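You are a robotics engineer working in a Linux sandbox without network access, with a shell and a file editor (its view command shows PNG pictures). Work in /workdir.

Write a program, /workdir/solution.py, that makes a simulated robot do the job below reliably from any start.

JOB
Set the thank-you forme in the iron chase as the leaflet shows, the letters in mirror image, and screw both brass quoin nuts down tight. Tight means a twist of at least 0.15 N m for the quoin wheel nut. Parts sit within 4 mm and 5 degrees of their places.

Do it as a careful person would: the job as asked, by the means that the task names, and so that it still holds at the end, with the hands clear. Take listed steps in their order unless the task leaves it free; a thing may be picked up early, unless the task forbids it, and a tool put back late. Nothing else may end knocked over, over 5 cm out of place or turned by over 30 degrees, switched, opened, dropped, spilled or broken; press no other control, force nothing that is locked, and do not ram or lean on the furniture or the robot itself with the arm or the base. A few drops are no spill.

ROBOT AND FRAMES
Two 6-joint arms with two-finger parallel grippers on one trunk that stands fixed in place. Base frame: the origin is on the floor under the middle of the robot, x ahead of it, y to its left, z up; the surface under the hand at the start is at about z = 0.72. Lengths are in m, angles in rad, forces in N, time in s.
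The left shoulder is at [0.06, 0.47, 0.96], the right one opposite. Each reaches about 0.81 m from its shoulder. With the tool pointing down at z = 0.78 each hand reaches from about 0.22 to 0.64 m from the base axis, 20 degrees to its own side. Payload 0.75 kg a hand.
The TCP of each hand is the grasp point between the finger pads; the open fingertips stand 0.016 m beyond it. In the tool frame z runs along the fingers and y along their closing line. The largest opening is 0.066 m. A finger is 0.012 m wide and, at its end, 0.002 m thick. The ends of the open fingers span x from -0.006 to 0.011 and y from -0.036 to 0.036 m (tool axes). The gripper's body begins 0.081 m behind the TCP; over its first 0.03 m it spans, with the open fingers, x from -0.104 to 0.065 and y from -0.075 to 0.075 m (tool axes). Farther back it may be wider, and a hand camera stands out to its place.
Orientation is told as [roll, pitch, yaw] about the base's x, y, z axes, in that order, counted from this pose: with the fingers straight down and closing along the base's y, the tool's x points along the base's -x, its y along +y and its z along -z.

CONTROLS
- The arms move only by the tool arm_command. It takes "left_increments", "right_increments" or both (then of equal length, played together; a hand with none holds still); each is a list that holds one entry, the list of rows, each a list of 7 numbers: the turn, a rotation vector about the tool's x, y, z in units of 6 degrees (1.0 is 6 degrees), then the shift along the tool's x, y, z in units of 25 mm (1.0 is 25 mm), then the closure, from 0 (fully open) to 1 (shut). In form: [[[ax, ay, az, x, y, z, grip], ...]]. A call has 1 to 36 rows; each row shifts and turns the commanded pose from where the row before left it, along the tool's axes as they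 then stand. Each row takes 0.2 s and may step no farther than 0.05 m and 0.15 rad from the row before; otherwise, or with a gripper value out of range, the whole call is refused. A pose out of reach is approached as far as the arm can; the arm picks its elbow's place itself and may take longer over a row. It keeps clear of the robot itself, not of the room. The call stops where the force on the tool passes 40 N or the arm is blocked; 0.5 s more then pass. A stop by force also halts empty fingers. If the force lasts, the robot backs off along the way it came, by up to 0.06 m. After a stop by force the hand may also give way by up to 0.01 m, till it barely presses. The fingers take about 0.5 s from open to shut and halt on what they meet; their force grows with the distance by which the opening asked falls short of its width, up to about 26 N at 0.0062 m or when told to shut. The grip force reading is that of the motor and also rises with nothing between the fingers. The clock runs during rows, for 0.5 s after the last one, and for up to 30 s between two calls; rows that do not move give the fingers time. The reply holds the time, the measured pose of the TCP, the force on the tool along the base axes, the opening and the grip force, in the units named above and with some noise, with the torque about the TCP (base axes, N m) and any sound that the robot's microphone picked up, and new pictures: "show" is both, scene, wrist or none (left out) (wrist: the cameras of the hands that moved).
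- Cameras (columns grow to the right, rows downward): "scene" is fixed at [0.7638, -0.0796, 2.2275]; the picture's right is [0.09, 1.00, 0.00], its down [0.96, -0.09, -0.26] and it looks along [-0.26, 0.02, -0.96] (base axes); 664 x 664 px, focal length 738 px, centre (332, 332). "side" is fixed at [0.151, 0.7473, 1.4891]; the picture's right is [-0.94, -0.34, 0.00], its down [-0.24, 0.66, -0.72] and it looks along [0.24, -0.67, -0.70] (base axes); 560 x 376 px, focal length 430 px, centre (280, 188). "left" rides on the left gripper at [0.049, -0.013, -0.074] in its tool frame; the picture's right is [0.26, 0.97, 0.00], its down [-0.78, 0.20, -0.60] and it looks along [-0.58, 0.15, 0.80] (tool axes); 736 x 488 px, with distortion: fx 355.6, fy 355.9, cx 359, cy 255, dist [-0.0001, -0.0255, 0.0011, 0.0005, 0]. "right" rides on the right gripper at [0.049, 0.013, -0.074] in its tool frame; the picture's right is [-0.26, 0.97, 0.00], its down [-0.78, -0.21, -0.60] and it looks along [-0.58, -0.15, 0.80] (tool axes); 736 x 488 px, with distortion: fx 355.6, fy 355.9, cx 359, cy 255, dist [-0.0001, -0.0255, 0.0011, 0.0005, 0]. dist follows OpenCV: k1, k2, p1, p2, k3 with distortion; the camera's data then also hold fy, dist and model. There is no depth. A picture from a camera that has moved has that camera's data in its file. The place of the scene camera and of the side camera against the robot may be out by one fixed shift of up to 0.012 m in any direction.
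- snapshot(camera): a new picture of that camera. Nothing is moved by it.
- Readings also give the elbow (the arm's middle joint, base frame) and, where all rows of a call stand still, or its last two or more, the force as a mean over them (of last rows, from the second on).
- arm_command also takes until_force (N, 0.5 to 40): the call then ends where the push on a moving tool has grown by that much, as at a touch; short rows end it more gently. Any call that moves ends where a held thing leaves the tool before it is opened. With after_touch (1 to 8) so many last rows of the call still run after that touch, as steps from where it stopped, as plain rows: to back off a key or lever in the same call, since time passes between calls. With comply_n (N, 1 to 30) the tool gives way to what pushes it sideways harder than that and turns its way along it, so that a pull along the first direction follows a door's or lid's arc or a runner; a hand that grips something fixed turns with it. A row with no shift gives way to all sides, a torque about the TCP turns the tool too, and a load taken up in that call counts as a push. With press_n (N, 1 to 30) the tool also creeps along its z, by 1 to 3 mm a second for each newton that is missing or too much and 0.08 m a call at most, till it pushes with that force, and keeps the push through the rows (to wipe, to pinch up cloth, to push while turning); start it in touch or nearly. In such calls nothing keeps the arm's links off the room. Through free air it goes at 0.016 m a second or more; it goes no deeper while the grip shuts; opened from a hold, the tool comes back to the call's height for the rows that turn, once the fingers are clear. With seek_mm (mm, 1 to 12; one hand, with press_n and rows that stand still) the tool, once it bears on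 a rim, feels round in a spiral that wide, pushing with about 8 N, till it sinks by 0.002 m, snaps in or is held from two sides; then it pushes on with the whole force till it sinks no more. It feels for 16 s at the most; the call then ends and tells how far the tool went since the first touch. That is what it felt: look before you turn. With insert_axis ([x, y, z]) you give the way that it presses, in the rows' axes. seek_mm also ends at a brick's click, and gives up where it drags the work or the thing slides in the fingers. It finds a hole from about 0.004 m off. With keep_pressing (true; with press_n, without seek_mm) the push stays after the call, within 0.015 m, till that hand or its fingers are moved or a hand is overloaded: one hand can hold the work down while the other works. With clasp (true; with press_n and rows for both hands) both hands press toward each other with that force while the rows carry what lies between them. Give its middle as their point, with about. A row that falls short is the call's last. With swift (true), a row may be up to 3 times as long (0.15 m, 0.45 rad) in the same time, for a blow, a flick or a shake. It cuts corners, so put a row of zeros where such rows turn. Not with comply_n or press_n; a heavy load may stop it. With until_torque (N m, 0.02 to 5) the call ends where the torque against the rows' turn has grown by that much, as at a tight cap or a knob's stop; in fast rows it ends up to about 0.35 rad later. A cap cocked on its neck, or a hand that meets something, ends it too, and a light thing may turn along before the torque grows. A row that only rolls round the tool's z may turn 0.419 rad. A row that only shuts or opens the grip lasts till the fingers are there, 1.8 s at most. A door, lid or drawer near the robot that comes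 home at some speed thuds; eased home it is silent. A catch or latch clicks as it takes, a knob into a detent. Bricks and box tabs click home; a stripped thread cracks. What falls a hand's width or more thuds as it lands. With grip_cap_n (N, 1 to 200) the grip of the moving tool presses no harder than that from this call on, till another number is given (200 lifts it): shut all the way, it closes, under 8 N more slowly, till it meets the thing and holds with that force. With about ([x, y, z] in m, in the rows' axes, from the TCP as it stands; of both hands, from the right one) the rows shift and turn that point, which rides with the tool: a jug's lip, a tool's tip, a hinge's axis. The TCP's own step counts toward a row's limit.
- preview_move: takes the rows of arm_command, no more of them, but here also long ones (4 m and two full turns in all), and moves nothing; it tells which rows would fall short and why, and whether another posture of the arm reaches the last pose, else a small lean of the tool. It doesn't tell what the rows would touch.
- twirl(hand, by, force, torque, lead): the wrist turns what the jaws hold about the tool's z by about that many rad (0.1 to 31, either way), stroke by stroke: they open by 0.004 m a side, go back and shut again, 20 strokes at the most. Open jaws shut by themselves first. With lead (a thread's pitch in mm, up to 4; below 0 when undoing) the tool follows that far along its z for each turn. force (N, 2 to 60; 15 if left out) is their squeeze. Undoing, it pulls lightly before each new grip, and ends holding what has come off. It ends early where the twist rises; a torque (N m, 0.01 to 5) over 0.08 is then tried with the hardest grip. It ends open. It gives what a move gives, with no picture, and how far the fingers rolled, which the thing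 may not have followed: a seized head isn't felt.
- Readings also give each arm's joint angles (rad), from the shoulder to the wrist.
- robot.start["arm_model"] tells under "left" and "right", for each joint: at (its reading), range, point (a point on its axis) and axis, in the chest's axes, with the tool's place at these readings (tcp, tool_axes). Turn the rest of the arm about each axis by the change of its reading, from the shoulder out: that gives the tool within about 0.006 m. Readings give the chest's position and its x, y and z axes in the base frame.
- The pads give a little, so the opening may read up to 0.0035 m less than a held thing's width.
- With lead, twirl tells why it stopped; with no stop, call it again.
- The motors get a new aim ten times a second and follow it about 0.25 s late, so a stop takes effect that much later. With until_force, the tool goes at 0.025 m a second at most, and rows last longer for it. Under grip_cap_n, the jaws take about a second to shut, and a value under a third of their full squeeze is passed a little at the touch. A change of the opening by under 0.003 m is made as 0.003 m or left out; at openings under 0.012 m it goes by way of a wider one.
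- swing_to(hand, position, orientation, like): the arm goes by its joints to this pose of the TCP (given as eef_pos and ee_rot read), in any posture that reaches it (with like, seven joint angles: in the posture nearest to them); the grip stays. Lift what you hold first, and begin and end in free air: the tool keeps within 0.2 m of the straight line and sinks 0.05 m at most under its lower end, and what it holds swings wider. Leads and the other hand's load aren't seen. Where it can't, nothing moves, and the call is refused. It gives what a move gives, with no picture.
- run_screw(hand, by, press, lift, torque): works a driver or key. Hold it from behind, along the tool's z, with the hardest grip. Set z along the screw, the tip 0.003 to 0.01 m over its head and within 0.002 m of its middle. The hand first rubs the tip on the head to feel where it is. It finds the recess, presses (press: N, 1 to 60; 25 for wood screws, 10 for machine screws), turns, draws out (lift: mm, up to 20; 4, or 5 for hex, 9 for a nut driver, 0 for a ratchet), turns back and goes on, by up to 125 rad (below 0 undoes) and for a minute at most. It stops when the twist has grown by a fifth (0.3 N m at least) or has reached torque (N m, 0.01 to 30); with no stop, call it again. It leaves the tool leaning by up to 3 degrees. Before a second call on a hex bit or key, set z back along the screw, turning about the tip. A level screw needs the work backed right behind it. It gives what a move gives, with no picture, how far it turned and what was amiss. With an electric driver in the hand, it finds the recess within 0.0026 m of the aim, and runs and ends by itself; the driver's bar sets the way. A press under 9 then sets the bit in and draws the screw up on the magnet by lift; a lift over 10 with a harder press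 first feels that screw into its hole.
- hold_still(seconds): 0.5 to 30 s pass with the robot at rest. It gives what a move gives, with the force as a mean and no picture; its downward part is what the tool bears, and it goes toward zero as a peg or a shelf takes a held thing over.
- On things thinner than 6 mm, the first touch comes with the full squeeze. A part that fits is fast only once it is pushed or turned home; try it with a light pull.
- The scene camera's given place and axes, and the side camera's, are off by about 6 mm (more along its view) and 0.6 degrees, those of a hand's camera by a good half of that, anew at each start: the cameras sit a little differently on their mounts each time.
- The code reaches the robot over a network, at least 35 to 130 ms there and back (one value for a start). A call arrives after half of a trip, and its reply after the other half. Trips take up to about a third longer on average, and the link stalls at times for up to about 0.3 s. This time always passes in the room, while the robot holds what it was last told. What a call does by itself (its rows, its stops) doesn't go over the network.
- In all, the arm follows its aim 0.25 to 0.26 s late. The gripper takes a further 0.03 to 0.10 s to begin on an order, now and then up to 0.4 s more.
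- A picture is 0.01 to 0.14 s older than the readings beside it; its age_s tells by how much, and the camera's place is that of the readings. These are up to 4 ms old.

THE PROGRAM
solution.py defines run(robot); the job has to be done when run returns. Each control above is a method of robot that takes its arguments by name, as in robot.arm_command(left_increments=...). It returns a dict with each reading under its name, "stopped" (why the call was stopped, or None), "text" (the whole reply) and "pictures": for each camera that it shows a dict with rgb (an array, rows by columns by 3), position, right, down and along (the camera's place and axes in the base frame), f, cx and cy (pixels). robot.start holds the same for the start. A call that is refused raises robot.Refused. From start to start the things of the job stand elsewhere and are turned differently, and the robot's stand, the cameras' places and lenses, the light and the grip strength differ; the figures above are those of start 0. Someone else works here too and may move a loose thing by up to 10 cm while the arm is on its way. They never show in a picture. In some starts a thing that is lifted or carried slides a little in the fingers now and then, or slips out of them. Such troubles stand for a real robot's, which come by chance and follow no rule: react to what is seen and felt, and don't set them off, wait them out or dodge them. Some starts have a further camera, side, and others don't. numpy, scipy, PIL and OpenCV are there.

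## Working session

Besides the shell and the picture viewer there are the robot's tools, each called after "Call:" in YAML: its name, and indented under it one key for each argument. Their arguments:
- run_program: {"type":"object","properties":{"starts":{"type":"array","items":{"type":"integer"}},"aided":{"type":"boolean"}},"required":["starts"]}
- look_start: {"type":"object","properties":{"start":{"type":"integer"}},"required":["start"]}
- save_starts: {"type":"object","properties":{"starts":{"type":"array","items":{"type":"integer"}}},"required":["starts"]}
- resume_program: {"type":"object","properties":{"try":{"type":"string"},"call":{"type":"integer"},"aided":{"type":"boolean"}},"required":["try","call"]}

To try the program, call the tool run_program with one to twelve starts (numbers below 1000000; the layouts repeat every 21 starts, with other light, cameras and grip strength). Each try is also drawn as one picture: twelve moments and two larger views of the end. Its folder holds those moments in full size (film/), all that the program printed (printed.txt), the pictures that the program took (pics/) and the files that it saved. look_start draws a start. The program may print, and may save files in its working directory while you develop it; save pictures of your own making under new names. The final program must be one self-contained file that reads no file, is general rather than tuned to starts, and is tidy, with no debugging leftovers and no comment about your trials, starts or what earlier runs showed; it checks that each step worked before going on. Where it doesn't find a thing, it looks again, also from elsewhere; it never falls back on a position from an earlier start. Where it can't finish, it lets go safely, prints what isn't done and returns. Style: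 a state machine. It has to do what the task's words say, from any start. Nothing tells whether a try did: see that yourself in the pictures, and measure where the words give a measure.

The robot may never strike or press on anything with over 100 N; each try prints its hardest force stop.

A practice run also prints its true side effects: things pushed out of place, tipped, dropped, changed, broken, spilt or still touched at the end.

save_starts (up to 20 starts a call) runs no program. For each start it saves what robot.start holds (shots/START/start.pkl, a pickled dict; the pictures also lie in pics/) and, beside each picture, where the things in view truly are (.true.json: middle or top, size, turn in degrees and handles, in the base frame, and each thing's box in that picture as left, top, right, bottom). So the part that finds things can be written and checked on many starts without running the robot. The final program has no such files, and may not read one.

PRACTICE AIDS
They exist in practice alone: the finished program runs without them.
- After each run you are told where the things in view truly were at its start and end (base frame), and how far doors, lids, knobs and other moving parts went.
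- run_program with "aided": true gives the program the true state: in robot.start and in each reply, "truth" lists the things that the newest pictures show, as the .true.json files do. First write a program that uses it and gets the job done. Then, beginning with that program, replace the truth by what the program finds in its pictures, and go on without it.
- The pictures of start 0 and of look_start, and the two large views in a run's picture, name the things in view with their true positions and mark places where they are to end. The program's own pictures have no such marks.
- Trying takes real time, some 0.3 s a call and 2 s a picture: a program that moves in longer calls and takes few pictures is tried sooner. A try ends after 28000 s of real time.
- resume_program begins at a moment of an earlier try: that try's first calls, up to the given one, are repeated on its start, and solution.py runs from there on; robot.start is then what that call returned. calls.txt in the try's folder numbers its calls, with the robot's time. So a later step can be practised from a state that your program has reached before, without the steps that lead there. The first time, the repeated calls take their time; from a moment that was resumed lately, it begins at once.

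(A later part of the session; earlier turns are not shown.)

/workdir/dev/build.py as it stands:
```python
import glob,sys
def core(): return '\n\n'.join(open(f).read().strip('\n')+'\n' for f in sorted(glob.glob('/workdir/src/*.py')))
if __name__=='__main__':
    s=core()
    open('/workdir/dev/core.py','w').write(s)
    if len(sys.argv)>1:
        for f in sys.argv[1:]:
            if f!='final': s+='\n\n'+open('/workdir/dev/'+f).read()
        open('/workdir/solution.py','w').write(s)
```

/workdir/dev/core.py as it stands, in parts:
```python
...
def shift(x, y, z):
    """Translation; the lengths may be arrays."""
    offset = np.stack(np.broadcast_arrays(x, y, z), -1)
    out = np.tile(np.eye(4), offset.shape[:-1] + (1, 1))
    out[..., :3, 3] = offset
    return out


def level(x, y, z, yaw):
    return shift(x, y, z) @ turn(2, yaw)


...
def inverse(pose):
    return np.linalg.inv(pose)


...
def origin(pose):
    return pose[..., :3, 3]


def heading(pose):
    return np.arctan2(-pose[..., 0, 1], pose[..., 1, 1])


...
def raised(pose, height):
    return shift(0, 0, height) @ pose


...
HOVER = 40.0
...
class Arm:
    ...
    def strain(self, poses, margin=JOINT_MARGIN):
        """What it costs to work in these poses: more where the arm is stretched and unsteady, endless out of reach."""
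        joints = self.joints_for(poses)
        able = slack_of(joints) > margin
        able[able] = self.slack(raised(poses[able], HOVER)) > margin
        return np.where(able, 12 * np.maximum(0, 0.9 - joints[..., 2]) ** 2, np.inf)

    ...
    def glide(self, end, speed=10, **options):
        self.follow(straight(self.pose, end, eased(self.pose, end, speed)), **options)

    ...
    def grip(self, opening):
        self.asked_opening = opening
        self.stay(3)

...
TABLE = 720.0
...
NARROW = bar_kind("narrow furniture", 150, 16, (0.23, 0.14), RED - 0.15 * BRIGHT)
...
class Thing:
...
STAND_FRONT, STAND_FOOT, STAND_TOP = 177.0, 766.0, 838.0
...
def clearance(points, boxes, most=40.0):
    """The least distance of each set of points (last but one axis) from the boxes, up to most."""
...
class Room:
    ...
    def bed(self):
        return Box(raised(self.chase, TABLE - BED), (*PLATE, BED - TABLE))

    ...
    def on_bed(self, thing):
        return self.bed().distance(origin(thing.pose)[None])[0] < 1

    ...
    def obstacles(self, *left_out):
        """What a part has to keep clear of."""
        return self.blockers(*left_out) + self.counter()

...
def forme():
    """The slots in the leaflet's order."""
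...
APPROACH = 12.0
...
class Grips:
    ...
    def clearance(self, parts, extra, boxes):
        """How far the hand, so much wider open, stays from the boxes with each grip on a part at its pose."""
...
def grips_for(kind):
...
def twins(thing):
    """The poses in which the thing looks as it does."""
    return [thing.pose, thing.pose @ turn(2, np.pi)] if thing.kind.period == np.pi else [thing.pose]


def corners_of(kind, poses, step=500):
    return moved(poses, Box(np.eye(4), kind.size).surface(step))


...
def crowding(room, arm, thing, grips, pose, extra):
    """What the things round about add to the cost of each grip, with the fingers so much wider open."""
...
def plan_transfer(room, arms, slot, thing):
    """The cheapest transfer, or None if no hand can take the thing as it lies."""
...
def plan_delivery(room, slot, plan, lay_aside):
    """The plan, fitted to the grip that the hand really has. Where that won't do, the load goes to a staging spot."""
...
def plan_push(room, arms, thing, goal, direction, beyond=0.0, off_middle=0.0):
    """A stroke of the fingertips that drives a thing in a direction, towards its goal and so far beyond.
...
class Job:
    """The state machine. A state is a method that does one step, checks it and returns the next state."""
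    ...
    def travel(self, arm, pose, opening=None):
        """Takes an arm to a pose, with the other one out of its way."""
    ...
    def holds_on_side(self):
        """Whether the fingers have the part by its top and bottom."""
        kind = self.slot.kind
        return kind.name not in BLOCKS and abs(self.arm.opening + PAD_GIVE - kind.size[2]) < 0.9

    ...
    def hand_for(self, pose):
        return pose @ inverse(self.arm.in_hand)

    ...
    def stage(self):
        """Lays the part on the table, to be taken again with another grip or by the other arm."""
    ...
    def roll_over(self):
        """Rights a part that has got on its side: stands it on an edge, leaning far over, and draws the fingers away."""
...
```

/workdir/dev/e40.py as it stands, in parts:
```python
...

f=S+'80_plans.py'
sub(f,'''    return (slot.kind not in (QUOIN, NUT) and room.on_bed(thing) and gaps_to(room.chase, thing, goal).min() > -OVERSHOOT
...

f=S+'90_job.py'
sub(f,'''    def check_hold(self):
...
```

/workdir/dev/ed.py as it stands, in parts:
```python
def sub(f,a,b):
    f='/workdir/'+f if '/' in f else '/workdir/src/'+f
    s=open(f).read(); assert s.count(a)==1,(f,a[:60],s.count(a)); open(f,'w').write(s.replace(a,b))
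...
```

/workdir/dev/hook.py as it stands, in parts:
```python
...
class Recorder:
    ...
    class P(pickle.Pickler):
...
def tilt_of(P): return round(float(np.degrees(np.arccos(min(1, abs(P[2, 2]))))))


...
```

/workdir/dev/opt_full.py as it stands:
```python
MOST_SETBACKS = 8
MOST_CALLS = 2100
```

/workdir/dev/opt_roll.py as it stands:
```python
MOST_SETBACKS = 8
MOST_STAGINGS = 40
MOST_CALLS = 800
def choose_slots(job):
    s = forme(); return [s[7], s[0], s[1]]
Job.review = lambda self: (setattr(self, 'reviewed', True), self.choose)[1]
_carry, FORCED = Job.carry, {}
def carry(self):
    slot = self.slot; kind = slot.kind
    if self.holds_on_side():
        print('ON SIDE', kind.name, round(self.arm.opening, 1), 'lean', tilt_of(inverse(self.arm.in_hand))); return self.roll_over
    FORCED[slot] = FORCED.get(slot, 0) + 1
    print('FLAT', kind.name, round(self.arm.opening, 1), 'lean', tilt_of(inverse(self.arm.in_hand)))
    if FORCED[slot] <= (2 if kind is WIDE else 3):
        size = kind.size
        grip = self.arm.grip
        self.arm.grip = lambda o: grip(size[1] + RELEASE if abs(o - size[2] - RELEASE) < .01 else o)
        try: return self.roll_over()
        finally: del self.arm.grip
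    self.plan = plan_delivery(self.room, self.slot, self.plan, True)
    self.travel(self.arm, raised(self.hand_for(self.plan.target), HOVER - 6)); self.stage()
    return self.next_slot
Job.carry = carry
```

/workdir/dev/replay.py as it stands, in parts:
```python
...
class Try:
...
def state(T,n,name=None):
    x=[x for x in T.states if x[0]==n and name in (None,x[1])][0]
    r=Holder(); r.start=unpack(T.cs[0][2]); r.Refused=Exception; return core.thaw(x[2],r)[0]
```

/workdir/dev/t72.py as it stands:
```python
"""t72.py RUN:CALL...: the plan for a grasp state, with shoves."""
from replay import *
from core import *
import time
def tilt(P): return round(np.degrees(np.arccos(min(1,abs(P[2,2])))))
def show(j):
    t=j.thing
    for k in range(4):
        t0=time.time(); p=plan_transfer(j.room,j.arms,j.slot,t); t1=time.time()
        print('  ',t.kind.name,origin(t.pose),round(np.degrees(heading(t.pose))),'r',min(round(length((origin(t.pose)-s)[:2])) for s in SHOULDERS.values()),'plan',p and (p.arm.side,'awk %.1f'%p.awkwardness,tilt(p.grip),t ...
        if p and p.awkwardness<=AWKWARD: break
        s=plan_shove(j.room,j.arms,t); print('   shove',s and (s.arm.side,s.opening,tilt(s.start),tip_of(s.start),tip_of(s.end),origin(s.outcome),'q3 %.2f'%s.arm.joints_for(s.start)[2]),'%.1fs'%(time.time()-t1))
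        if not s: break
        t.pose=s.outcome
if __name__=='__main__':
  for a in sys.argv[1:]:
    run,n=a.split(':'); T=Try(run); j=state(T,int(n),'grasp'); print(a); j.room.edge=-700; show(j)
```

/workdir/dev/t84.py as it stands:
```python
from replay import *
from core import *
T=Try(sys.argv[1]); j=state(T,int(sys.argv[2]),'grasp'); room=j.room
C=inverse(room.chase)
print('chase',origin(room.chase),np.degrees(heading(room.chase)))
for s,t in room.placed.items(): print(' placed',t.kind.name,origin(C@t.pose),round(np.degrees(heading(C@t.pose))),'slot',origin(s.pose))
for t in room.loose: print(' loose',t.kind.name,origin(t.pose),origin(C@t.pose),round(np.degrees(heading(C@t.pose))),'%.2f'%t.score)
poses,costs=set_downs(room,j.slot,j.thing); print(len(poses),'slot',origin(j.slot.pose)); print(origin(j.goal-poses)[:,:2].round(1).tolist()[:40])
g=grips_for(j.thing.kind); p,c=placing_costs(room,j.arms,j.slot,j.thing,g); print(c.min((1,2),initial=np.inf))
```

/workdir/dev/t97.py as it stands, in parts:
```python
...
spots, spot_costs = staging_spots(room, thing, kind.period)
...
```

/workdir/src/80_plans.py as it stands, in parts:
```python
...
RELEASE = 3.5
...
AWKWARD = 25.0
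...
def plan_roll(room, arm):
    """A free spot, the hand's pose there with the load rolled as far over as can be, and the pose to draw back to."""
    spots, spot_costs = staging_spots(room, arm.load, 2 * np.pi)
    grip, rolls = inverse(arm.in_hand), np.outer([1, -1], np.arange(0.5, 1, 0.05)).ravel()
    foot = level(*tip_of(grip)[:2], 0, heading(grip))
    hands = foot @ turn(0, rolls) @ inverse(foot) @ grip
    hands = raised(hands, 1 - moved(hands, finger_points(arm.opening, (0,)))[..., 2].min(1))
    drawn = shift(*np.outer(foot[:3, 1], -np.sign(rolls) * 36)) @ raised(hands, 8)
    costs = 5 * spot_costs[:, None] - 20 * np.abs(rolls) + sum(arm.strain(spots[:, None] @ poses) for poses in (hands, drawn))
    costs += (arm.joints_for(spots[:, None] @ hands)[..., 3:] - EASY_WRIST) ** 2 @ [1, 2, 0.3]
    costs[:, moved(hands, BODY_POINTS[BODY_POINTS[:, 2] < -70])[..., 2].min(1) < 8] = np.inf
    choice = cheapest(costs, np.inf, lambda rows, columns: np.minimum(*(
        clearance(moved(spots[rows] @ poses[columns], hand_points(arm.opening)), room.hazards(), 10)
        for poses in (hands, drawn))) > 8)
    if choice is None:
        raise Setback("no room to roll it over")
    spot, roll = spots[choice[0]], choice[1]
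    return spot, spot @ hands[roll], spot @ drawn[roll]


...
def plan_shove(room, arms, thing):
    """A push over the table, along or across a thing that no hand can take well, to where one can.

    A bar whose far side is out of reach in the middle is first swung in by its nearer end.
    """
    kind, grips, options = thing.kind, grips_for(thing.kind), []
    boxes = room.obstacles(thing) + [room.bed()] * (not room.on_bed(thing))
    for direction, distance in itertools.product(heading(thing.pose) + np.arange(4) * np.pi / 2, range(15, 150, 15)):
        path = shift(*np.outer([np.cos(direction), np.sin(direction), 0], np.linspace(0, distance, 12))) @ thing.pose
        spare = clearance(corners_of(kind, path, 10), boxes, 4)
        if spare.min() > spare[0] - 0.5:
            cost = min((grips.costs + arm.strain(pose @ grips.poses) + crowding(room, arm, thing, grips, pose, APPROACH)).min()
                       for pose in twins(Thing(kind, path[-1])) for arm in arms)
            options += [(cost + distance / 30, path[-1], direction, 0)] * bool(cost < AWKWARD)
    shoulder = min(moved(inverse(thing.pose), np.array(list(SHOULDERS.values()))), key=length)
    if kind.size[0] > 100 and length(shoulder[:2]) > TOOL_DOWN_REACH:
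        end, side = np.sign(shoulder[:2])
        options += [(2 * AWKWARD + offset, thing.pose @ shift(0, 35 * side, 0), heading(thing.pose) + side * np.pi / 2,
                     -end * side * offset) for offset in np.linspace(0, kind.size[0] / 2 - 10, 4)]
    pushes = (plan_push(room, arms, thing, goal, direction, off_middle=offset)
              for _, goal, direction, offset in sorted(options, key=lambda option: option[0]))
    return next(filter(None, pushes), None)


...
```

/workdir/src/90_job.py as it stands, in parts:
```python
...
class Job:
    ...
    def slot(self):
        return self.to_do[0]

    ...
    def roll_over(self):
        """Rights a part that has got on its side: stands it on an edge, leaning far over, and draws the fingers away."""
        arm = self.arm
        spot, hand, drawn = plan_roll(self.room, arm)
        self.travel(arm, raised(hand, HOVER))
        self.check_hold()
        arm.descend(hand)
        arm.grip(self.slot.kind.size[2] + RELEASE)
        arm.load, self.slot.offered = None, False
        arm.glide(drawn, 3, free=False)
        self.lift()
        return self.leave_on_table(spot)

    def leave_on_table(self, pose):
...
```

```bash
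cd /workdir/dev; export OMP_NUM_THREADS=1 OPENBLAS_NUM_THREADS=1; python build.py hook.py opt_full.py; timeout 300 python t72.py 027_start114:241; timeout 100 python t84.py 027_start114 241 | head -40
```

```text
027_start114:241
   reglet [ 213.9 -237.3  720. ] 90 r 279 plan None 8.2s
   shove None 8.8s
chase [528.9 -22.2 726. ] 0.5209220072856174
 loose reglet [ 213.9 -237.3  720. ] [-316.9 -212.2   -6. ] 90 0.92
 loose N [335.8 -54.5 720. ] [-193.3  -30.6   -6. ] 6 0.44
 loose wide furniture [ 381.8 -228.4  720. ] [-148.9 -204.8   -6. ] 106 0.40
 loose T [297.1  39.  720. ] [-231.2   63.3   -6. ] -98 0.66
 loose narrow furniture [ 246.3 -381.3  720. ] [-285.8 -356.5   -6. ] 65 0.82
 loose wide furniture [ 468.5 -284.3  720. ] [ -62.7 -261.5   -6. ] 76 0.53
 loose heart [476.  430.4 720. ] [-48.7 453.1  -6. ] 105 0.63
 loose nut [337.3 384.9 720. ] [-187.8  408.8   -6. ] -1 0.60
 loose A [466.  512.9 720. ] [-58.  535.7  -6. ] -138 0.50
 loose E [443.2 359.1 720. ] [-82.2 382.1  -6. ] -3 0.49
 loose H [563.6 402.4 720. ] [ 38.6 424.3  -6. ] 140 0.76
 loose U [307.  211.2 720. ] [-219.7  235.4   -6. ] 9 0.68
 loose O [292.4 271.6 720. ] [-233.8  295.9   -6. ] 68 0.68
 loose Y [478.7 168.1 720. ] [-48.4 190.7  -6. ] 14 0.56
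 loose nut [530.3 289.9 720. ] [  4.3 312.1  -6. ] -1 0.52
 loose K [442.9 233.3 720. ] [-83.6 256.2  -6. ] 148 0.46
 loose heart [600.3 256.1 720. ] [ 74.  277.6  -6. ] -81 0.63
 loose L [595.9 167.9 720. ] [ 68.7 189.4  -6. ] 3 0.73
 loose quoin [ 692.3 -343.   720. ] [ 160.5 -322.3   -6. ] 1 0.86
 loose quoin [ 553.2 -264.9  720. ] [  22.1 -242.9   -6. ] -89 0.93
 loose narrow furniture [ 646.6 -425.   720. ] [ 114.1 -403.8   -6. ] 174 0.83
385 slot [13.8 14.1  0. ]
[[3.0, 3.0], [3.0, 3.0], [3.0, 3.0], [3.0, 3.0], [3.0, 3.0], [3.0, 5.0], [3.0, 5.0], [3.0, 5.0], [3.0, 5.0], [3.0, 5.0], [2.9, 7.0], [2.9, 7.0], [2.9, 7.0], [2.9, 7.0], [2.9, 7.0], [2.9, 9.0], [2.9, 9.0], [2.9, 9.0], [2.9, 9.0], [2.9, 9.0], [2.9, 12.0], [2.9, 12.0], [2.9, 12.0], [2.9, 12.0], [2.9, 12.0], [2.9, 16.0], [2.9, 16.0], [2.9, 16.0], [2.9, 16.0], [2.9, 16.0], [2.8, 21.0], [2.8, 21.0], [2.8, 21.0], [2.8, 21.0], [2.8, 21.0], [5.0, 3.0], [5.0, 3.0], [5.0, 3.0], [5.0, 3.0], [5.0, 3.0]]
[0.5 0.5]
```

```bash
cd /workdir/dev; export OMP_NUM_THREADS=1 OPENBLAS_NUM_THREADS=1; cat > t101.py <<'E'
from replay import *
from core import *
import time
T=Try('027_start114'); j=state(T,241,'grasp'); j.room.edge=-700; room=j.room; t=j.thing
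room.tried=[]
def tilt(P): return round(np.degrees(np.arccos(min(1,abs(P[2,2])))))
room.loose=[t]
for x in (190,200,214,225,240):
  for y in (-237,-100,0):
    t.pose=level(x,y,TABLE,np.pi/2)
    out=[]
    for d in (0,np.pi/2,-np.pi/2):
        p=plan_push(room,j.arms,t,shift(30*np.cos(d),30*np.sin(d),0)@t.pose,d)
        out.append(p and (p.arm.side,p.opening,tilt(p.start)))
    p=plan_transfer(room,j.arms,j.slot,t)
    print(x,y,out,p and (p.arm.side,round(p.awkwardness,1),tilt(p.grip),tilt(p.skew)),flush=True)
E
timeout 500 python t101.py
```

```text
190 -237 [None, None, None] None
190 -100 [None, None, None] None
190 0 [None, None, None] None
200 -237 [None, ('right', 0, 29), ('right', 0, 37)] None
200 -100 [None, ('right', 0, 37), ('right', 0, 37)] None
200 0 [None, ('right', 0, 37), ('left', 0, 37)] None
214 -237 [('right', 56, 28), ('right', 0, 39), ('right', 0, 39)] None
214 -100 [('right', 56, 28), ('right', 0, 39), ('right', 0, 35)] None
214 0 [('right', 56, 28), ('right', 0, 39), ('left', 0, 39)] None
225 -237 [('right', 56, 21), ('right', 0, 32), ('right', 0, 29)] None
225 -100 [('right', 56, 21), ('right', 0, 32), ('right', 0, 29)] None
225 0 [('right', 56, 21), ('right', 0, 32), ('left', 0, 29)] None
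240 -237 [('right', 56, 21), ('right', 0, 22), ('right', 0, 18)] ('right', np.float64(11.1), 38, 6)
240 -100 [('right', 56, 21), ('right', 0, 22), ('right', 0, 18)] ('left', np.float64(11.1), 38, 6)
240 0 [('right', 56, 21), ('right', 0, 22), ('left', 0, 18)] ('left', np.float64(11.1), 38, 6)
```

```bash
cd /workdir/dev; export OMP_NUM_THREADS=1 OPENBLAS_NUM_THREADS=1; cat > t101.py <<'E'
from replay import *
from core import *
import time
T=Try('027_start114'); j=state(T,241,'grasp'); j.room.edge=-700; room=j.room; t=thing=j.thing; arms=j.arms
def tilt(P): return round(np.degrees(np.arccos(min(1,abs(P[2,2])))))
kind, grips = thing.kind, grips_for(thing.kind)
print(kind.size, thing.pose.round(3))
boxes = room.obstacles(thing) + [room.bed()] * (not room.on_bed(thing))
for direction, distance in itertools.product([heading(thing.pose)-np.pi/2], range(15, 150, 15)):
    path = shift(*np.outer([np.cos(direction), np.sin(direction), 0], np.linspace(0, distance, 12))) @ thing.pose
    spare = clearance(corners_of(kind, path, 10), boxes, 4)
    cost = min((grips.costs + arm.strain(pose @ grips.poses) + crowding(room, arm, thing, grips, pose, APPROACH)).min()
                       for pose in twins(Thing(kind, path[-1])) for arm in arms)
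    p=plan_push(room,arms,thing,path[-1],direction)
    print(distance,spare.round(1)[[0,-1]],spare.min().round(1),cost,p and (p.arm.side,p.opening,tilt(p.start)))
E
timeout 500 python t101.py
```

```text
(144, 12, 14) [[  -0.    -1.     0.   213.9]
 [   1.    -0.    -0.  -237.3]
 [   0.     0.     1.   720. ]
 [   0.     0.     0.     1. ]]
15 [4. 4.] 4.0 inf ('right', 56, 28)
30 [4. 4.] 4.0 inf ('right', 56, 28)
45 [4. 4.] 4.0 inf ('right', 56, 28)
60 [4. 2.] 1.8 0.0015007260985361694 ('right', 56, 28)
75 [4. 4.] 1.6 0.00037771964408558797 ('right', 56, 28)
90 [4. 4.] 0.8 5.777290309418178e-05 ('right', 56, 28)
105 [4. 4.] 0.8 5.626681381747971e-06 ('right', 56, 28)
120 [4. 4.] 1.8 7.221351553967672e-07 ('right', 56, 28)
135 [ 4.  -3.8] -3.8 0.45385538013748405 ('right', 56, 28)
```

```bash
cd /workdir/dev; export OMP_NUM_THREADS=1 OPENBLAS_NUM_THREADS=1; cat > e1.py <<'E'
from ed import *
sub('80_plans.py','''        if spare.min() > spare[0] - 0.5:
''','''        if spare.min() > min(spare[0] - 0.5, 0):
''')
sub('80_plans.py','''            options += [(cost + distance / 30, path[-1], direction, 0)] * bool(cost < AWKWARD)''',
'''            options += [(cost + distance / 30 + 4 * (spare[0] - spare.min()), path[-1], direction, 0)] * bool(cost < AWKWARD)''')
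sub('80_plans.py','''    drawn = shift(*np.outer(foot[:3, 1], -np.sign(rolls) * 36)) @ raised(hands, 8)
    costs = 5 * spot_costs[:, None] - 20''','''    drawn = shift(*np.outer(foot[:3, 1], -np.sign(rolls) * 38)) @ raised(hands, 4)
    spot_costs += np.maximum(0, STAND_FRONT + 125 - origin(spots)[:, 0]) / 15
    costs = 5 * spot_costs[:, None] - 20''')
sub('90_job.py','''        """Rights a part that has got on its side: stands it on an edge, leaning far over, and draws the fingers away."""''',
'''        """Rights a part that has got on its side: stands it on an edge, far over, and tips it with the upper finger."""''')
sub('90_job.py','''        arm.grip(self.slot.kind.size[2] + RELEASE)
        arm.load, self.slot.offered = None, False
        arm.glide(drawn, 3, free=False)
''','''        arm.load, self.slot.offered = None, False
        for gap, way in ((RELEASE, 0.22), (APPROACH, 1)):
            arm.grip(self.slot.kind.size[2] + gap)
            arm.glide(shift(*way * origin(drawn - hand)) @ hand, 3, free=False)
''')
sub('dev/opt_roll.py','''grip(size[1] + RELEASE if abs(o - size[2] - RELEASE) < .01 else o)''','''grip(o + size[1] - size[2] if min(abs(o - size[2] - RELEASE), abs(o - size[2] - APPROACH)) < .01 else o)''')
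E
python e1.py; python build.py hook.py opt_roll.py; timeout 300 python t72.py 027_start114:241; cat ed.py; cat lg.py | head -20; grep -n "MOST_CALLS" hook.py
```

```text
027_start114:241
   reglet [ 213.9 -237.3  720. ] 90 r 279 plan None 5.4s
   shove ('right', 56, 28, array([ 193.8, -237.3,  729.8]), array([ 258.8, -237.3,  729.8]), array([ 273.9, -237.3,  720. ]), 'q3 2.19') 9.1s
   reglet [ 273.9 -237.3  720. ] 90 r 316 plan ('right', 'awk 2.6', 25, 0, 0, False, array([535.6, -11. , 726. ]), array([ 0.,  0., 40.])) 4.4s
def sub(f,a,b):
    f='/workdir/'+f if '/' in f else '/workdir/src/'+f
    s=open(f).read(); assert s.count(a)==1,(f,a[:60],s.count(a)); open(f,'w').write(s.replace(a,b))
def between(f,a,b,new):
    """Replaces from a up to (not including) b."""
    f='/workdir/'+f if '/' in f else '/workdir/src/'+f
    s=open(f).read(); assert s.count(a)==1,(f,a[:60],s.count(a)); i=s.index(a); j=s.index(b,i+1) if b else len(s); open(f,'w').write(s[:i]+new+s[j:])
"""lg.py RUN FROM TO [short]: the log between two call numbers, compact."""
import re,sys
def show(run,a,b,short=False):
    n=0; out=[]
    for l in open(f'/workdir/runs/{run}/log.txt'):
        l=re.sub(r'\s+',' ',l.strip()); m=re.search(r'#(\d+)',l)
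        if m: n=int(m.group(1))
        if not a<=n<=b or 'stops so far' in l or l.startswith('>>') and 'stopped' in l: continue
        if re.match(r'#\d+ t\d+',l):
            w=l.split()
            if w[3] in('choose','next_slot','carry','survey','search'): continue
            out.append('\n%s %s %s:'%(w[0],w[3],w[4][:5] if len(w)>4 else '')); continue
        if short and l.startswith(('align','settle')): continue
        if ' spot' in l[:12] and short: continue
        l=re.sub(r'^#\d+ ','',l).replace('contact miss ','').replace('[ ','[').replace(' ]',']'); l=re.sub(r' doubt \[.*?\]','',l)
        if short: l=re.sub(r' q3 [\d.]+| sh [\d.]+ n \d+| true-fit.*','',l)
        out.append(l[:150 if not l.startswith('!!') else 90]+' |')
    print(' '.join(out))
if __name__=='__main__': show(sys.argv[1],int(sys.argv[2]),int(sys.argv[3]),len(sys.argv)>4)
125:        while state and robot.n < G.get('MOST_CALLS', 2600): state = job.step(state)
```

```bash
cd /workdir/dev; cat > opt_roll.py <<'E'
MOST_SETBACKS = 6
MOST_STAGINGS = 40
MOST_CALLS = 750
def choose_slots(job):
    s = forme(); return [s[7], s[0], s[1]]
Job.review = lambda self: (setattr(self, 'reviewed', True), self.choose)[1]
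_carry, FORCED, SIDES = Job.carry, {}, {}
def carry(self):
    slot = self.slot; kind = slot.kind
    if self.holds_on_side():
        SIDES[slot] = SIDES.get(slot, 0) + 1
        print('ON SIDE', kind.name, round(self.arm.opening, 1), 'lean', tilt_of(inverse(self.arm.in_hand)))
        if SIDES[slot] <= 3: return self.roll_over
    else:
        FORCED[slot] = FORCED.get(slot, 0) + 1
        print('FLAT', kind.name, round(self.arm.opening, 1), 'lean', tilt_of(inverse(self.arm.in_hand)))
        if FORCED[slot] <= 2:
            size = kind.size
            grip = self.arm.grip
            self.arm.grip = lambda o: grip(o + size[1] - size[2] if min(abs(o - size[2] - RELEASE), abs(o - size[2] - APPROACH)) < .01 else o)
            try: return self.roll_over()
            finally: del self.arm.grip
    self.plan = plan_delivery(self.room, self.slot, self.plan, True)
    self.travel(self.arm, raised(self.hand_for(self.plan.target), HOVER - 6)); self.stage()
    if kind is NARROW: self.room.loose.pop()
    return self.next_slot
Job.carry = carry
E
python build.py hook.py opt_roll.py
```

```text
(no output)
```

Call:
run_program:
  starts: [112,114,118]
  aided: true

```text
start 112: the program ran to its end; ended at 673 s after 299 calls; force stops 0; side effects: none; picture: runs/029_start112/film.png
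truly, at the start (base frame, m): wood letter o block middle [0.308, -0.177, 0.732], turned -24.0 degrees; wood letter t block middle [0.559, 0.272, 0.732], turned -176.0 degrees; wood heart ornament middle [0.338, -0.095, 0.732], turned -177.0 degrees; wood letter n block middle [0.322, 0.194, 0.732], turned 10.0 degrees; wood letter u block middle [0.548, 0.42, 0.732], turned 169.0 degrees; wood letter k block middle [0.373, 0.465, 0.732], turned 74.0 degrees; wood letter a block middle [0.205, -0.003, 0.732], turned -106.0 degrees; wood heart ornament middle [0.332, 0.069, 0.732], turned 24.0 degrees; wood letter h block middle [0.483, 0.247, 0.732], turned -101.0 degrees; wood letter y block middle [0.21, 0.311, 0.732], turned -64.0 degrees; wide furniture block middle [0.246, -0.284, 0.727], turned 161.0 degrees; wide furniture block middle [0.386, -0.326, 0.727], turned 84.0 degrees; narrow furniture block middle [0.628, -0.438, 0.727], turned -58.0 degrees; narrow furniture block middle [0.616, -0.587, 0.727], turned 173.0 degrees; reglet strip middle [0.399, -0.487, 0.727], turned -12.0 degrees; quoin bar middle [0.475, -0.33, 0.727], turned -87.0 degrees
truly, at the end (base frame, m): wood letter o block middle [0.308, -0.177, 0.732], turned -24.0 degrees; wood letter t block middle [0.559, 0.272, 0.732], turned -176.0 degrees; wood heart ornament middle [0.338, -0.095, 0.732], turned -177.0 degrees; wood letter n block middle [0.322, 0.194, 0.732], turned 10.0 degrees; wood letter u block middle [0.548, 0.42, 0.732], turned 169.0 degrees; wood letter k block middle [0.373, 0.465, 0.732], turned 74.0 degrees; wood letter a block middle [0.205, -0.003, 0.732], turned -106.0 degrees; wood heart ornament middle [0.332, 0.069, 0.732], turned 24.0 degrees; wood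 letter h block middle [0.483, 0.247, 0.732], turned -101.0 degrees; wood letter y block middle [0.21, 0.311, 0.732], turned -64.0 degrees; wide furniture block middle [0.246, -0.284, 0.727], turned 161.0 degrees; wide furniture block middle [0.262, -0.162, 0.727], turned -113.0 degrees; narrow furniture block middle [0.33, 0.119, 0.727], turned 112.0 degrees; narrow furniture block middle [0.619, -0.565, 0.727], turned 176.0 degrees; reglet strip middle [0.281, -0.006, 0.726], turned 89.0 degrees; quoin bar middle [0.475, -0.33, 0.727], turned -87.0 degrees
FLAT reglet 10.8 lean 6
FLAT reglet 10.8 lean 26
ON SIDE reglet 12.7 lean 26
ON SIDE reglet 13.0 lean 19
ON SIDE reglet 12.7 lean 0
ON SIDE reglet 12.7 lean 25
FLAT narrow furniture 14.9 lean 22
carry: stopped in row 7 (right hand): the held thing left the tool; the commanded pose is now the measured one
recover: the narrow furniture is not where it was
FLAT narrow furniture 14.9 lean 20
FLAT narrow furniture 14.9 lean 19
FLAT wide furniture 25.9 lean 19
carry: no way to the pose
FLAT wide furniture 25.9 lean 19
carry: no way to the pose
FLAT wide furniture 25.9 lean 19
to do 0

start 114: the program ran to its end; ended at 797 s after 347 calls; force stops 0; side effects: none; picture: runs/029_start114/film.png
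truly, at the start (base frame, m): wood letter o block middle [0.295, 0.27, 0.732], turned 157.0 degrees; wood letter t block middle [0.298, 0.04, 0.732], turned 173.0 degrees; wood heart ornament middle [0.478, 0.428, 0.732], turned 14.0 degrees; wood letter n block middle [0.335, -0.054, 0.732], turned 95.0 degrees; wood letter u block middle [0.309, 0.21, 0.732], turned -81.0 degrees; wood letter k block middle [0.445, 0.231, 0.732], turned 58.0 degrees; wood letter a block middle [0.469, 0.51, 0.732], turned 132.0 degrees; wood heart ornament middle [0.602, 0.253, 0.732], turned -172.0 degrees; wood letter h block middle [0.566, 0.4, 0.732], turned -130.0 degrees; wood letter y block middle [0.48, 0.165, 0.732], turned -76.0 degrees; wide furniture block middle [0.468, -0.276, 0.727], turned 76.0 degrees; wide furniture block middle [0.364, -0.175, 0.727], turned -74.0 degrees; narrow furniture block middle [0.243, -0.38, 0.727], turned 154.0 degrees; narrow furniture block middle [0.642, -0.43, 0.727], turned -97.0 degrees; reglet strip middle [0.391, -0.547, 0.727], turned 16.0 degrees; quoin bar middle [0.55, -0.268, 0.727], turned -89.0 degrees
truly, at the end (base frame, m): wood letter o block middle [0.295, 0.27, 0.732], turned 157.0 degrees; wood letter t block middle [0.298, 0.04, 0.732], turned 173.0 degrees; wood heart ornament middle [0.478, 0.428, 0.732], turned 14.0 degrees; wood letter n block middle [0.335, -0.054, 0.732], turned 95.0 degrees; wood letter u block middle [0.309, 0.21, 0.732], turned -81.0 degrees; wood letter k block middle [0.445, 0.231, 0.732], turned 58.0 degrees; wood letter a block middle [0.469, 0.51, 0.732], turned 132.0 degrees; wood heart ornament middle [0.602, 0.253, 0.732], turned -172.0 degrees; wood letter h block middle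 [0.566, 0.4, 0.732], turned -130.0 degrees; wood letter y block middle [0.48, 0.165, 0.732], turned -76.0 degrees; wide furniture block middle [0.468, -0.276, 0.727], turned 76.0 degrees; wide furniture block middle [0.296, -0.12, 0.727], turned 180.0 degrees; narrow furniture block middle [0.362, 0.083, 0.727], turned 0.0 degrees; narrow furniture block middle [0.642, -0.43, 0.727], turned -97.0 degrees; reglet strip middle [0.248, 0.002, 0.726], turned -68.0 degrees; quoin bar middle [0.55, -0.268, 0.727], turned -89.0 degrees
FLAT reglet 10.9 lean 25
ON SIDE reglet 12.9 lean 26
ON SIDE reglet 12.9 lean 19
ON SIDE reglet 12.9 lean 25
ON SIDE reglet 12.9 lean 19
FLAT narrow furniture 14.8 lean 25
FLAT narrow furniture 14.8 lean 13
ON SIDE narrow furniture 12.9 lean 12
FLAT narrow furniture 14.8 lean 13
FLAT wide furniture 25.8 lean 32
FLAT wide furniture 25.8 lean 31
FLAT wide furniture 25.8 lean 25
to do 0

start 118: the program ran to its end; ended at 981 s after 418 calls; force stops 0; side effects: none; picture: runs/029_start118/film.png
truly, at the start (base frame, m): wood letter o block middle [0.364, 0.301, 0.732], turned -60.0 degrees; wood letter t block middle [0.467, 0.378, 0.732], turned -40.0 degrees; wood heart ornament middle [0.393, 0.521, 0.732], turned 138.0 degrees; wood letter n block middle [0.538, 0.44, 0.732], turned 87.0 degrees; wood letter u block middle [0.295, 0.302, 0.732], turned 49.0 degrees; wood letter k block middle [0.31, 0.134, 0.732], turned -15.0 degrees; wood letter a block middle [0.56, 0.365, 0.732], turned -96.0 degrees; wood heart ornament middle [0.208, 0.344, 0.732], turned 140.0 degrees; wood letter h block middle [0.407, 0.219, 0.732], turned 121.0 degrees; wood letter y block middle [0.476, 0.608, 0.732], turned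 -87.0 degrees; wide furniture block middle [0.22, -0.042, 0.727], turned 168.0 degrees; wide furniture block middle [0.349, -0.21, 0.727], turned -119.0 degrees; narrow furniture block middle [0.384, -0.406, 0.727], turned -86.0 degrees; narrow furniture block middle [0.282, -0.503, 0.727], turned 60.0 degrees; reglet strip middle [0.294, -0.336, 0.727], turned 18.0 degrees; quoin bar middle [0.584, -0.155, 0.727], turned 11.0 degrees
truly, at the end (base frame, m): wood letter o block middle [0.364, 0.301, 0.732], turned -60.0 degrees; wood letter t block middle [0.467, 0.378, 0.732], turned -40.0 degrees; wood heart ornament middle [0.393, 0.521, 0.732], turned 138.0 degrees; wood letter n block middle [0.538, 0.44, 0.732], turned 87.0 degrees; wood letter u block middle [0.295, 0.302, 0.732], turned 49.0 degrees; wood letter k block middle [0.309, 0.133, 0.732], turned -15.0 degrees; wood letter a block middle [0.56, 0.365, 0.732], turned -96.0 degrees; wood heart ornament middle [0.208, 0.344, 0.732], turned 140.0 degrees; wood letter h block middle [0.407, 0.219, 0.732], turned 121.0 degrees; wood letter y block middle [0.476, 0.608, 0.732], turned -87.0 degrees; wide furniture block middle [0.22, -0.042, 0.727], turned 168.0 degrees; wide furniture block middle [0.28, 0.201, 0.727], turned -21.0 degrees; narrow furniture block middle [0.384, -0.406, 0.727], turned -86.0 degrees; narrow furniture block middle [0.282, 0.08, 0.727], turned 45.0 degrees; reglet strip middle [0.274, 0.029, 0.726], turned 135.0 degrees; quoin bar middle [0.584, -0.155, 0.727], turned 11.0 degrees
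FLAT reglet 10.9 lean 19
FLAT reglet 10.9 lean 25
ON SIDE reglet 12.9 lean 26
ON SIDE reglet 12.9 lean 26
grasp: stopped in row 6 (right hand): the held thing left the tool; the commanded pose is now the measured one
recover: the reglet is not where it was
ON SIDE reglet 12.9 lean 13
ON SIDE reglet 12.9 lean 19
FLAT narrow furniture 14.8 lean 1
ON SIDE narrow furniture 12.9 lean 6
FLAT narrow furniture 14.8 lean 7
ON SIDE narrow furniture 12.9 lean 0
FLAT narrow furniture 14.8 lean 6
FLAT wide furniture 25.7 lean 31
FLAT wide furniture 25.7 lean 31
FLAT wide furniture 25.7 lean 32
carry: something lies on the spot
FLAT wide furniture 25.7 lean 32
to do 0
```

```bash
cd /workdir/dev; sed -n 1,135p hook.py | cut -c1-220 | grep -n "truth\|def " | head -50; python t100.py 029_start112 029_start114 029_start118 2>&1 | cut -c1-230
```

```text
7:    def __init__(self, robot):
9:        self.file = open('calls.pkl', 'wb'); self.n = 0; self.truth = {}; self.last = robot.start
11:    def keep(self, name, args, reply):
16:                if l and l != 'taken' and not l.startswith(('left_', 'right_', 'left joints', 'right joints', 'time', 'chest', 'truth', 'stops so far')): log('   >> #%d' % self.n, l[:200])
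20:    def __getattr__(self, name):
21:        def call(**args):
31:def freeze(job, extra=None):
33:        def persistent_id(s, o):
42:def thaw(blob, robot):
44:        def persistent_load(s, k):
54:def log(*a):
56:def xyw(P): return '%.1f %.1f %.1f %.1fd' % (*origin(P), np.degrees(heading(P)))
57:def tilt_of(P): return round(float(np.degrees(np.arccos(min(1, abs(P[2, 2]))))))
60:def instrument(job):
62:    def truth_of(thing):
64:        for t in rb.last.get('truth') or []:
68:    def wrapf(name, after):
70:        def g(*a, **k):
73:    wrapf('find_near', lambda r, v, t, *a: log('   #%d near' % rb.n, t.kind.name, 'sh %.2f n %d' % (r.share, r.matched), 'moved', untwist(inverse(t.pose) @ r.pose) * [1, 1, 1, 57, 57, 57], 'doubt', r.doubt[:3], truth_of(
74:    wrapf('find_in_hand', lambda r, v, a, **k: log('   #%d in hand sh %.2f n %d' % (rb.n, r.share, r.matched), r.values * [1, 1, 1, 57, 57, 57], 'open %.1f' % a.opening, truth_of(r.pose)))
77:    def wrapm(cls, name, after, before=lambda *a, **k: None):
79:        def g(*a, **k):
93:    def truths(kind, P):
95:        ts = [t for t in rb.last.get('truth') or [] if (key in t['name'] if key else 'wood' in t['name'])]
98:    wrapm(Room, 'retrieve', lambda b, r, room, v, f: log('   #%d retrieve %.2f' % (rb.n, r.score), origin(r.pose), np.degrees(Rotation.from_matrix(r.pose[:3, :3]).as_euler('xyz')), 'flat' * bool(r.lies_flat), truths(r.ki
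100:    def logged(state):
103:        def watched():
112:def run(robot):
105 regl op 10.8 t 3.5 roll 34 (-1.4,7.4 low 2.6) (-4.9,9.6 low 3.7) (5.2,9.5 low 2.9) (6.3,9.0 low 0.4) (37.4,10.3 low 1.7) -> back -0.6 yaw -0
128 regl op 10.8 t 4.0 roll 43 (0.3,8.3 low 1.5) (-0.4,8.9 low 0.5) (7.1,9.5 low 1.0) (6.0,11.5 low 0.4) (37.2,13.2 low 1.9) -> back 1.5 yaw 4
148 regl op 12.7 t 4.2 roll 43 (-0.3,8.0 low 0.5) (-1.5,9.3 low 0.4) (7.2,9.6 low 0.4) (5.1,11.8 low 0.2) (36.8,13.4 low 1.4) -> back -4.6 yaw 1
168 regl op 13.0 t 2.2 roll 46 (0.7,8.0 low 0.7) (-0.4,9.0 low 0.2) (8.3,10.0 low 0.9) (6.9,12.1 low 0.3) (36.9,12.5 low 0.5) -> back -4.7 yaw 1
190 regl op 12.7 t 3.4 roll 52 (-0.3,8.5 low 1.7) (-1.2,9.1 low 0.2) (8.3,11.0 low 2.2) (8.0,11.7 low -0.2) (37.5,13.5 low 1.5) -> back -2.3 yaw 0
248 narr op 14.9 t 2.9 roll 37 (-1.5,8.2 low 0.9) (-2.9,9.5 low 0.7) (4.4,9.7 low 1.0) (3.2,11.3 low 0.4) (36.2,11.9 low 0.6) -> back 3.6 yaw -0
111 regl op 10.9 t 4.1 roll 37 (-1.0,7.8 low 1.4) (-0.7,7.8 low 0.0) (7.5,9.0 low 1.0) (6.8,10.0 low -0.2) (37.7,11.0 low 0.7) -> back 6.9 yaw 1
132 regl op 12.9 t 4.1 roll 37 (-1.9,8.7 low 1.7) (-0.9,8.3 low -0.1) (6.9,9.6 low 1.1) (5.6,10.5 low -0.2) (37.0,12.0 low 1.0) -> back -5.5 yaw 1
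153 regl op 12.9 t 3.3 roll 46 (-0.7,9.7 low 2.2) (-1.2,9.4 low 0.3) (7.6,10.2 low 1.0) (6.6,12.4 low 0.5) (37.4,13.6 low 1.5) -> back -4.0 yaw 1
173 regl op 12.9 t 4.4 roll 37 (-1.1,8.2 low 1.2) (-1.2,8.4 low 0.1) (8.2,9.1 low 0.6) (6.9,10.7 low -0.1) (37.9,11.4 low 0.5) -> back -5.8 yaw 1
214 narr op 14.8 t 4.3 roll 40 (-1.3,8.7 low 0.9) (-1.7,9.2 low -0.1) (6.3,9.6 low 0.0) (4.3,11.8 low 0.0) (37.6,12.5 low 0.4) -> back -2.8 yaw -1
236 narr op 14.8 t 2.7 roll 49 (-1.9,9.7 low 1.6) (-1.8,10.0 low 0.1) (6.7,10.1 low 0.2) (5.1,12.6 low -0.1) (36.5,13.4 low 0.5) -> back 9.2 yaw 0
256 narr op 12.9 t 3.3 roll 43 (-2.1,7.7 low 0.9) (-2.3,8.0 low -0.2) (6.3,8.6 low 0.1) (4.5,10.7 low -0.1) (36.4,11.3 low 0.1) -> back 7.9 yaw -1
295 wide op 25.8 t 4.3 roll 43 (-2.3,13.0 low 0.7) (-2.2,14.0 low 0.1) (7.3,14.4 low 0.4) (5.4,16.5 low -0.1) (34.9,17.8 low 0.9) -> back -7.7 yaw -0
317 wide op 25.8 t 4.2 roll 43 (-0.8,13.3 low 1.0) (-0.8,13.8 low 0.0) (7.0,14.7 low 0.7) (6.1,16.5 low -0.0) (37.8,17.6 low 0.8) -> back -4.7 yaw 1
109 regl op 10.9 t 6.2 roll 45 (2.0,6.1 low -0.4) (1.2,7.0 low -1.4) (7.4,8.3 low -0.0) (7.6,8.6 low -2.6) (36.7,10.7 low -0.4) -> back -0.1 yaw 1
129 regl op 10.9 t 5.9 roll 44 (-1.4,8.3 low 1.4) (-0.7,8.2 low -0.5) (6.8,8.5 low -0.2) (6.8,8.7 low -2.6) (36.7,11.2 low -0.2) -> back -0.4 yaw -2
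149 regl op 12.9 t 4.3 roll 43 (-1.0,8.2 low 0.6) (-0.6,7.9 low -1.4) (6.6,9.5 low 0.2) (6.9,9.9 low -2.0) (36.9,11.5 low -0.5) -> back -7.5 yaw -0
171 regl op 12.9 t 4.6 roll 43 (-2.2,8.8 low 1.3) (-0.7,7.9 low -1.3) (7.3,9.8 low 0.6) (8.6,10.0 low -1.9) (36.2,12.2 low 0.3) -> back -5.7 yaw 0
211 regl op 12.9 t 2.5 roll 49 (0.0,8.2 low 0.8) (0.5,7.2 low -2.0) (7.8,9.4 low 0.2) (8.2,10.2 low -1.9) (37.6,12.3 low 0.1) -> back -1.6 yaw -2
251 narr op 14.8 t 7.9 roll 52 (-1.4,9.4 low 1.6) (-1.1,8.8 low -0.9) (7.0,9.0 low -0.7) (7.3,9.7 low -2.6) (37.0,11.4 low -1.4) -> back 3.9 yaw 1
274 narr op 12.9 t 2.0 roll 49 (-1.4,8.2 low 1.3) (-0.1,7.0 low -1.8) (6.6,8.4 low -0.4) (6.7,9.0 low -2.7) (37.4,11.0 low -0.7) -> back 4.8 yaw -1
294 narr op 14.8 t 5.8 roll 49 (-0.2,8.5 low 0.9) (0.5,7.9 low -1.6) (7.6,9.6 low 0.0) (7.8,10.0 low -2.6) (37.3,12.5 low -0.1) -> back 7.8 yaw -0
318 narr op 12.9 t 2.6 roll 52 (0.2,8.2 low 1.3) (0.9,7.0 low -1.8) (7.5,9.5 low 0.6) (8.0,9.6 low -2.4) (37.1,11.8 low -0.2) -> back 8.3 yaw 1
357 wide op 25.7 t 5.0 roll 43 (-2.5,13.0 low 0.6) (-1.9,12.7 low -1.2) (6.0,13.8 low -0.3) (5.0,15.1 low -1.5) (36.9,17.3 low 0.5) -> back -6.1 yaw 0
381 wide op 25.7 t 6.7 roll 43 (-2.1,12.4 low 0.2) (-1.4,12.5 low -1.5) (8.3,13.3 low -0.7) (7.5,14.6 low -1.7) (36.8,17.0 low 0.4) -> back -6.1 yaw -1
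```

```bash
cd /workdir/dev; cat t99.py; sed -n 1,76p ../src/20_kinematics.py; python lg.py 029_start112 255 299 s | cut -c1-300 | grep -i "carry\|roll\|!!" | head
```

```text
from replay import *
from core import *
import time
for run in sys.argv[1:]:
    T=Try(run)
    for x in T.states:
        if x[1]!='carry': continue
        j=state(T,x[0],'carry')
        if j.slot.kind.name in BLOCKS: continue
        t0=time.time()
        try: s,h,d=plan_roll(j.room,j.arm); g=inverse(j.arm.in_hand); print(x[0],j.slot.kind.name[:6],j.arm.side,'lean %.0f'%np.degrees(np.arccos(-g[2,2])),origin(s)[:2],'%.0f'%np.degrees(heading(s)),'roll %.0f'%np.degrees(np.arcsin(h[2,1])),tip_of(h),tip_of(d)-tip_of(h),'q',j.arm.joints_for(h),'route',len(j.room.route(j.arm,raised(h,HOVER))),'%.1fs'%(time.time()-t0))
        except Setback as e: print(x[0],j.slot.kind.name,e)
# -------------------------------------------------------------- kinematics

SHOULDERS = {"left": np.array([60.0, 470.0, 960.0]), "right": np.array([60.0, -470.0, 960.0])}
UPPER_ARM = (59.55, 300.0)
FOREARM = 300.0
HAND = 199.7
JOINT_LOW = np.array([-3.054, -1.815, 0.38, -3.054, 0.2, -3.054])
JOINT_HIGH = np.array([3.054, 1.2217, 3.106, 3.054, 2.199, 3.054])
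DOWN = turn(1, np.pi)
FULL_OPENING = 66.0
TIP = np.array([3.2, 0.0, 16.25])


def forward(side, joints):
    """Pose of the tool for the joint angles."""
    q = np.moveaxis(np.asarray(joints), -1, 0)
    return (shift(*SHOULDERS[side]) @ turn(2, q[0]) @ turn(1, q[1]) @ shift(UPPER_ARM[0], 0, UPPER_ARM[1])
            @ turn(1, q[2] - np.pi / 2) @ shift(FOREARM, 0, 0) @ turn(0, q[3]) @ turn(1, q[4])
            @ turn(0, q[5]) @ shift(HAND, 0, 0) @ turn(1, np.pi / 2))


def wrist_of(side, pose):
    return origin(pose) - HAND * pose[..., :3, 2] - SHOULDERS[side]


def backward(side, pose):
    """Joint angles for a tool pose, elbow up; out of reach, the elbow comes out straight."""
    wrist = wrist_of(side, pose)
    upper, crook, far = np.hypot(*UPPER_ARM), np.arctan2(*UPPER_ARM), length(wrist)
    waist = np.arctan2(wrist[..., 1], wrist[..., 0])
    shoulder = (np.arccos(wrist[..., 2] / far) - crook
                - np.arccos(np.clip((upper ** 2 + far ** 2 - FOREARM ** 2) / (2 * upper * far), -1, 1)))
    elbow = np.pi + crook - np.arccos(np.clip((upper ** 2 + FOREARM ** 2 - far ** 2) / (2 * upper * FOREARM), -1, 1))
    rest = turn(1, np.pi / 2 - shoulder - elbow) @ turn(2, -waist) @ pose @ turn(1, -np.pi / 2)
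    return np.stack([waist, shoulder, elbow, np.arctan2(rest[..., 1, 0], -rest[..., 2, 0]),
                     np.arccos(np.clip(rest[..., 0, 0], -1, 1)), np.arctan2(rest[..., 0, 1], rest[..., 0, 2])], -1)


def slack_of(joints):
    """How far the joints stay from their limits."""
    return np.minimum(joints - JOINT_LOW, JOINT_HIGH - joints).min(-1)


def hand_pose(x, y, z, yaw, lean=0.0, roll=0.0):
    """Tool pose with the fingertips at a point, pointing down but for a lean towards yaw and a roll about it."""
    return level(x, y, z, yaw) @ turn(1, -np.asarray(lean)) @ turn(0, roll) @ DOWN @ shift(*-TIP)


def tip_of(pose):
    return origin(pose @ shift(*TIP))


def raised(pose, height):
    return shift(0, 0, height) @ pose


def sweep(side, start, end, steps, bulge=0.0):
    """Poses from start to end with the wrist on an arc about the shoulder and the hand turning about the vertical."""
    keys = []
    for pose in (start, end):
        wrist = wrist_of(side, pose)
        waist = np.arctan2(wrist[1], wrist[0])
        roll, pitch, yaw = Rotation.from_matrix((pose @ DOWN)[:3, :3]).as_euler("xyz")
        keys.append(np.array([waist, length(wrist[:2]), tip_of(pose)[2], wrap(yaw - waist), pitch, roll]))
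    waist, radius, height, yaw, pitch, roll = (keys[0] + np.outer(steps, keys[1] - keys[0])).T
    x, y, _ = SHOULDERS[side]
    radius += bulge * np.sin(np.pi * steps)
    poses = (level(x + radius * np.cos(waist), y + radius * np.sin(waist), 0, waist + yaw)
             @ turn(1, pitch) @ turn(0, roll) @ DOWN @ shift(0, 0, HAND))
    return raised(poses, height - tip_of(poses)[:, 2])


def straight(start, end, steps):
    """Poses from start to end with the tool on a straight line."""
    change = untwist(inverse(start) @ end)
    return np.array([start @ twist(change * step) for step in steps])
#287 recover wide: !! #289 FLAT wide furniture 25.9 lean 19 | roll 359.0 -260.0 720.0 157.5d tilt 51 q [0.1 0.7 2.2 1.4 0.9 2.2] | !! #289 carry: no way to the pose | 
#289 recover wide: !! #291 FLAT wide furniture 25.9 lean 19 | delivery staged 263.0 -160.0 720.0 -112.5d | in hand [-0.1 -0.1 0. 0.1 0.1 0.1] open 25.9 | [-0.6 -0.4 0.5] F [-2.2 -3.4 5.2] tq -0.00 op 25.9 | !! #299 to do 0 |
```

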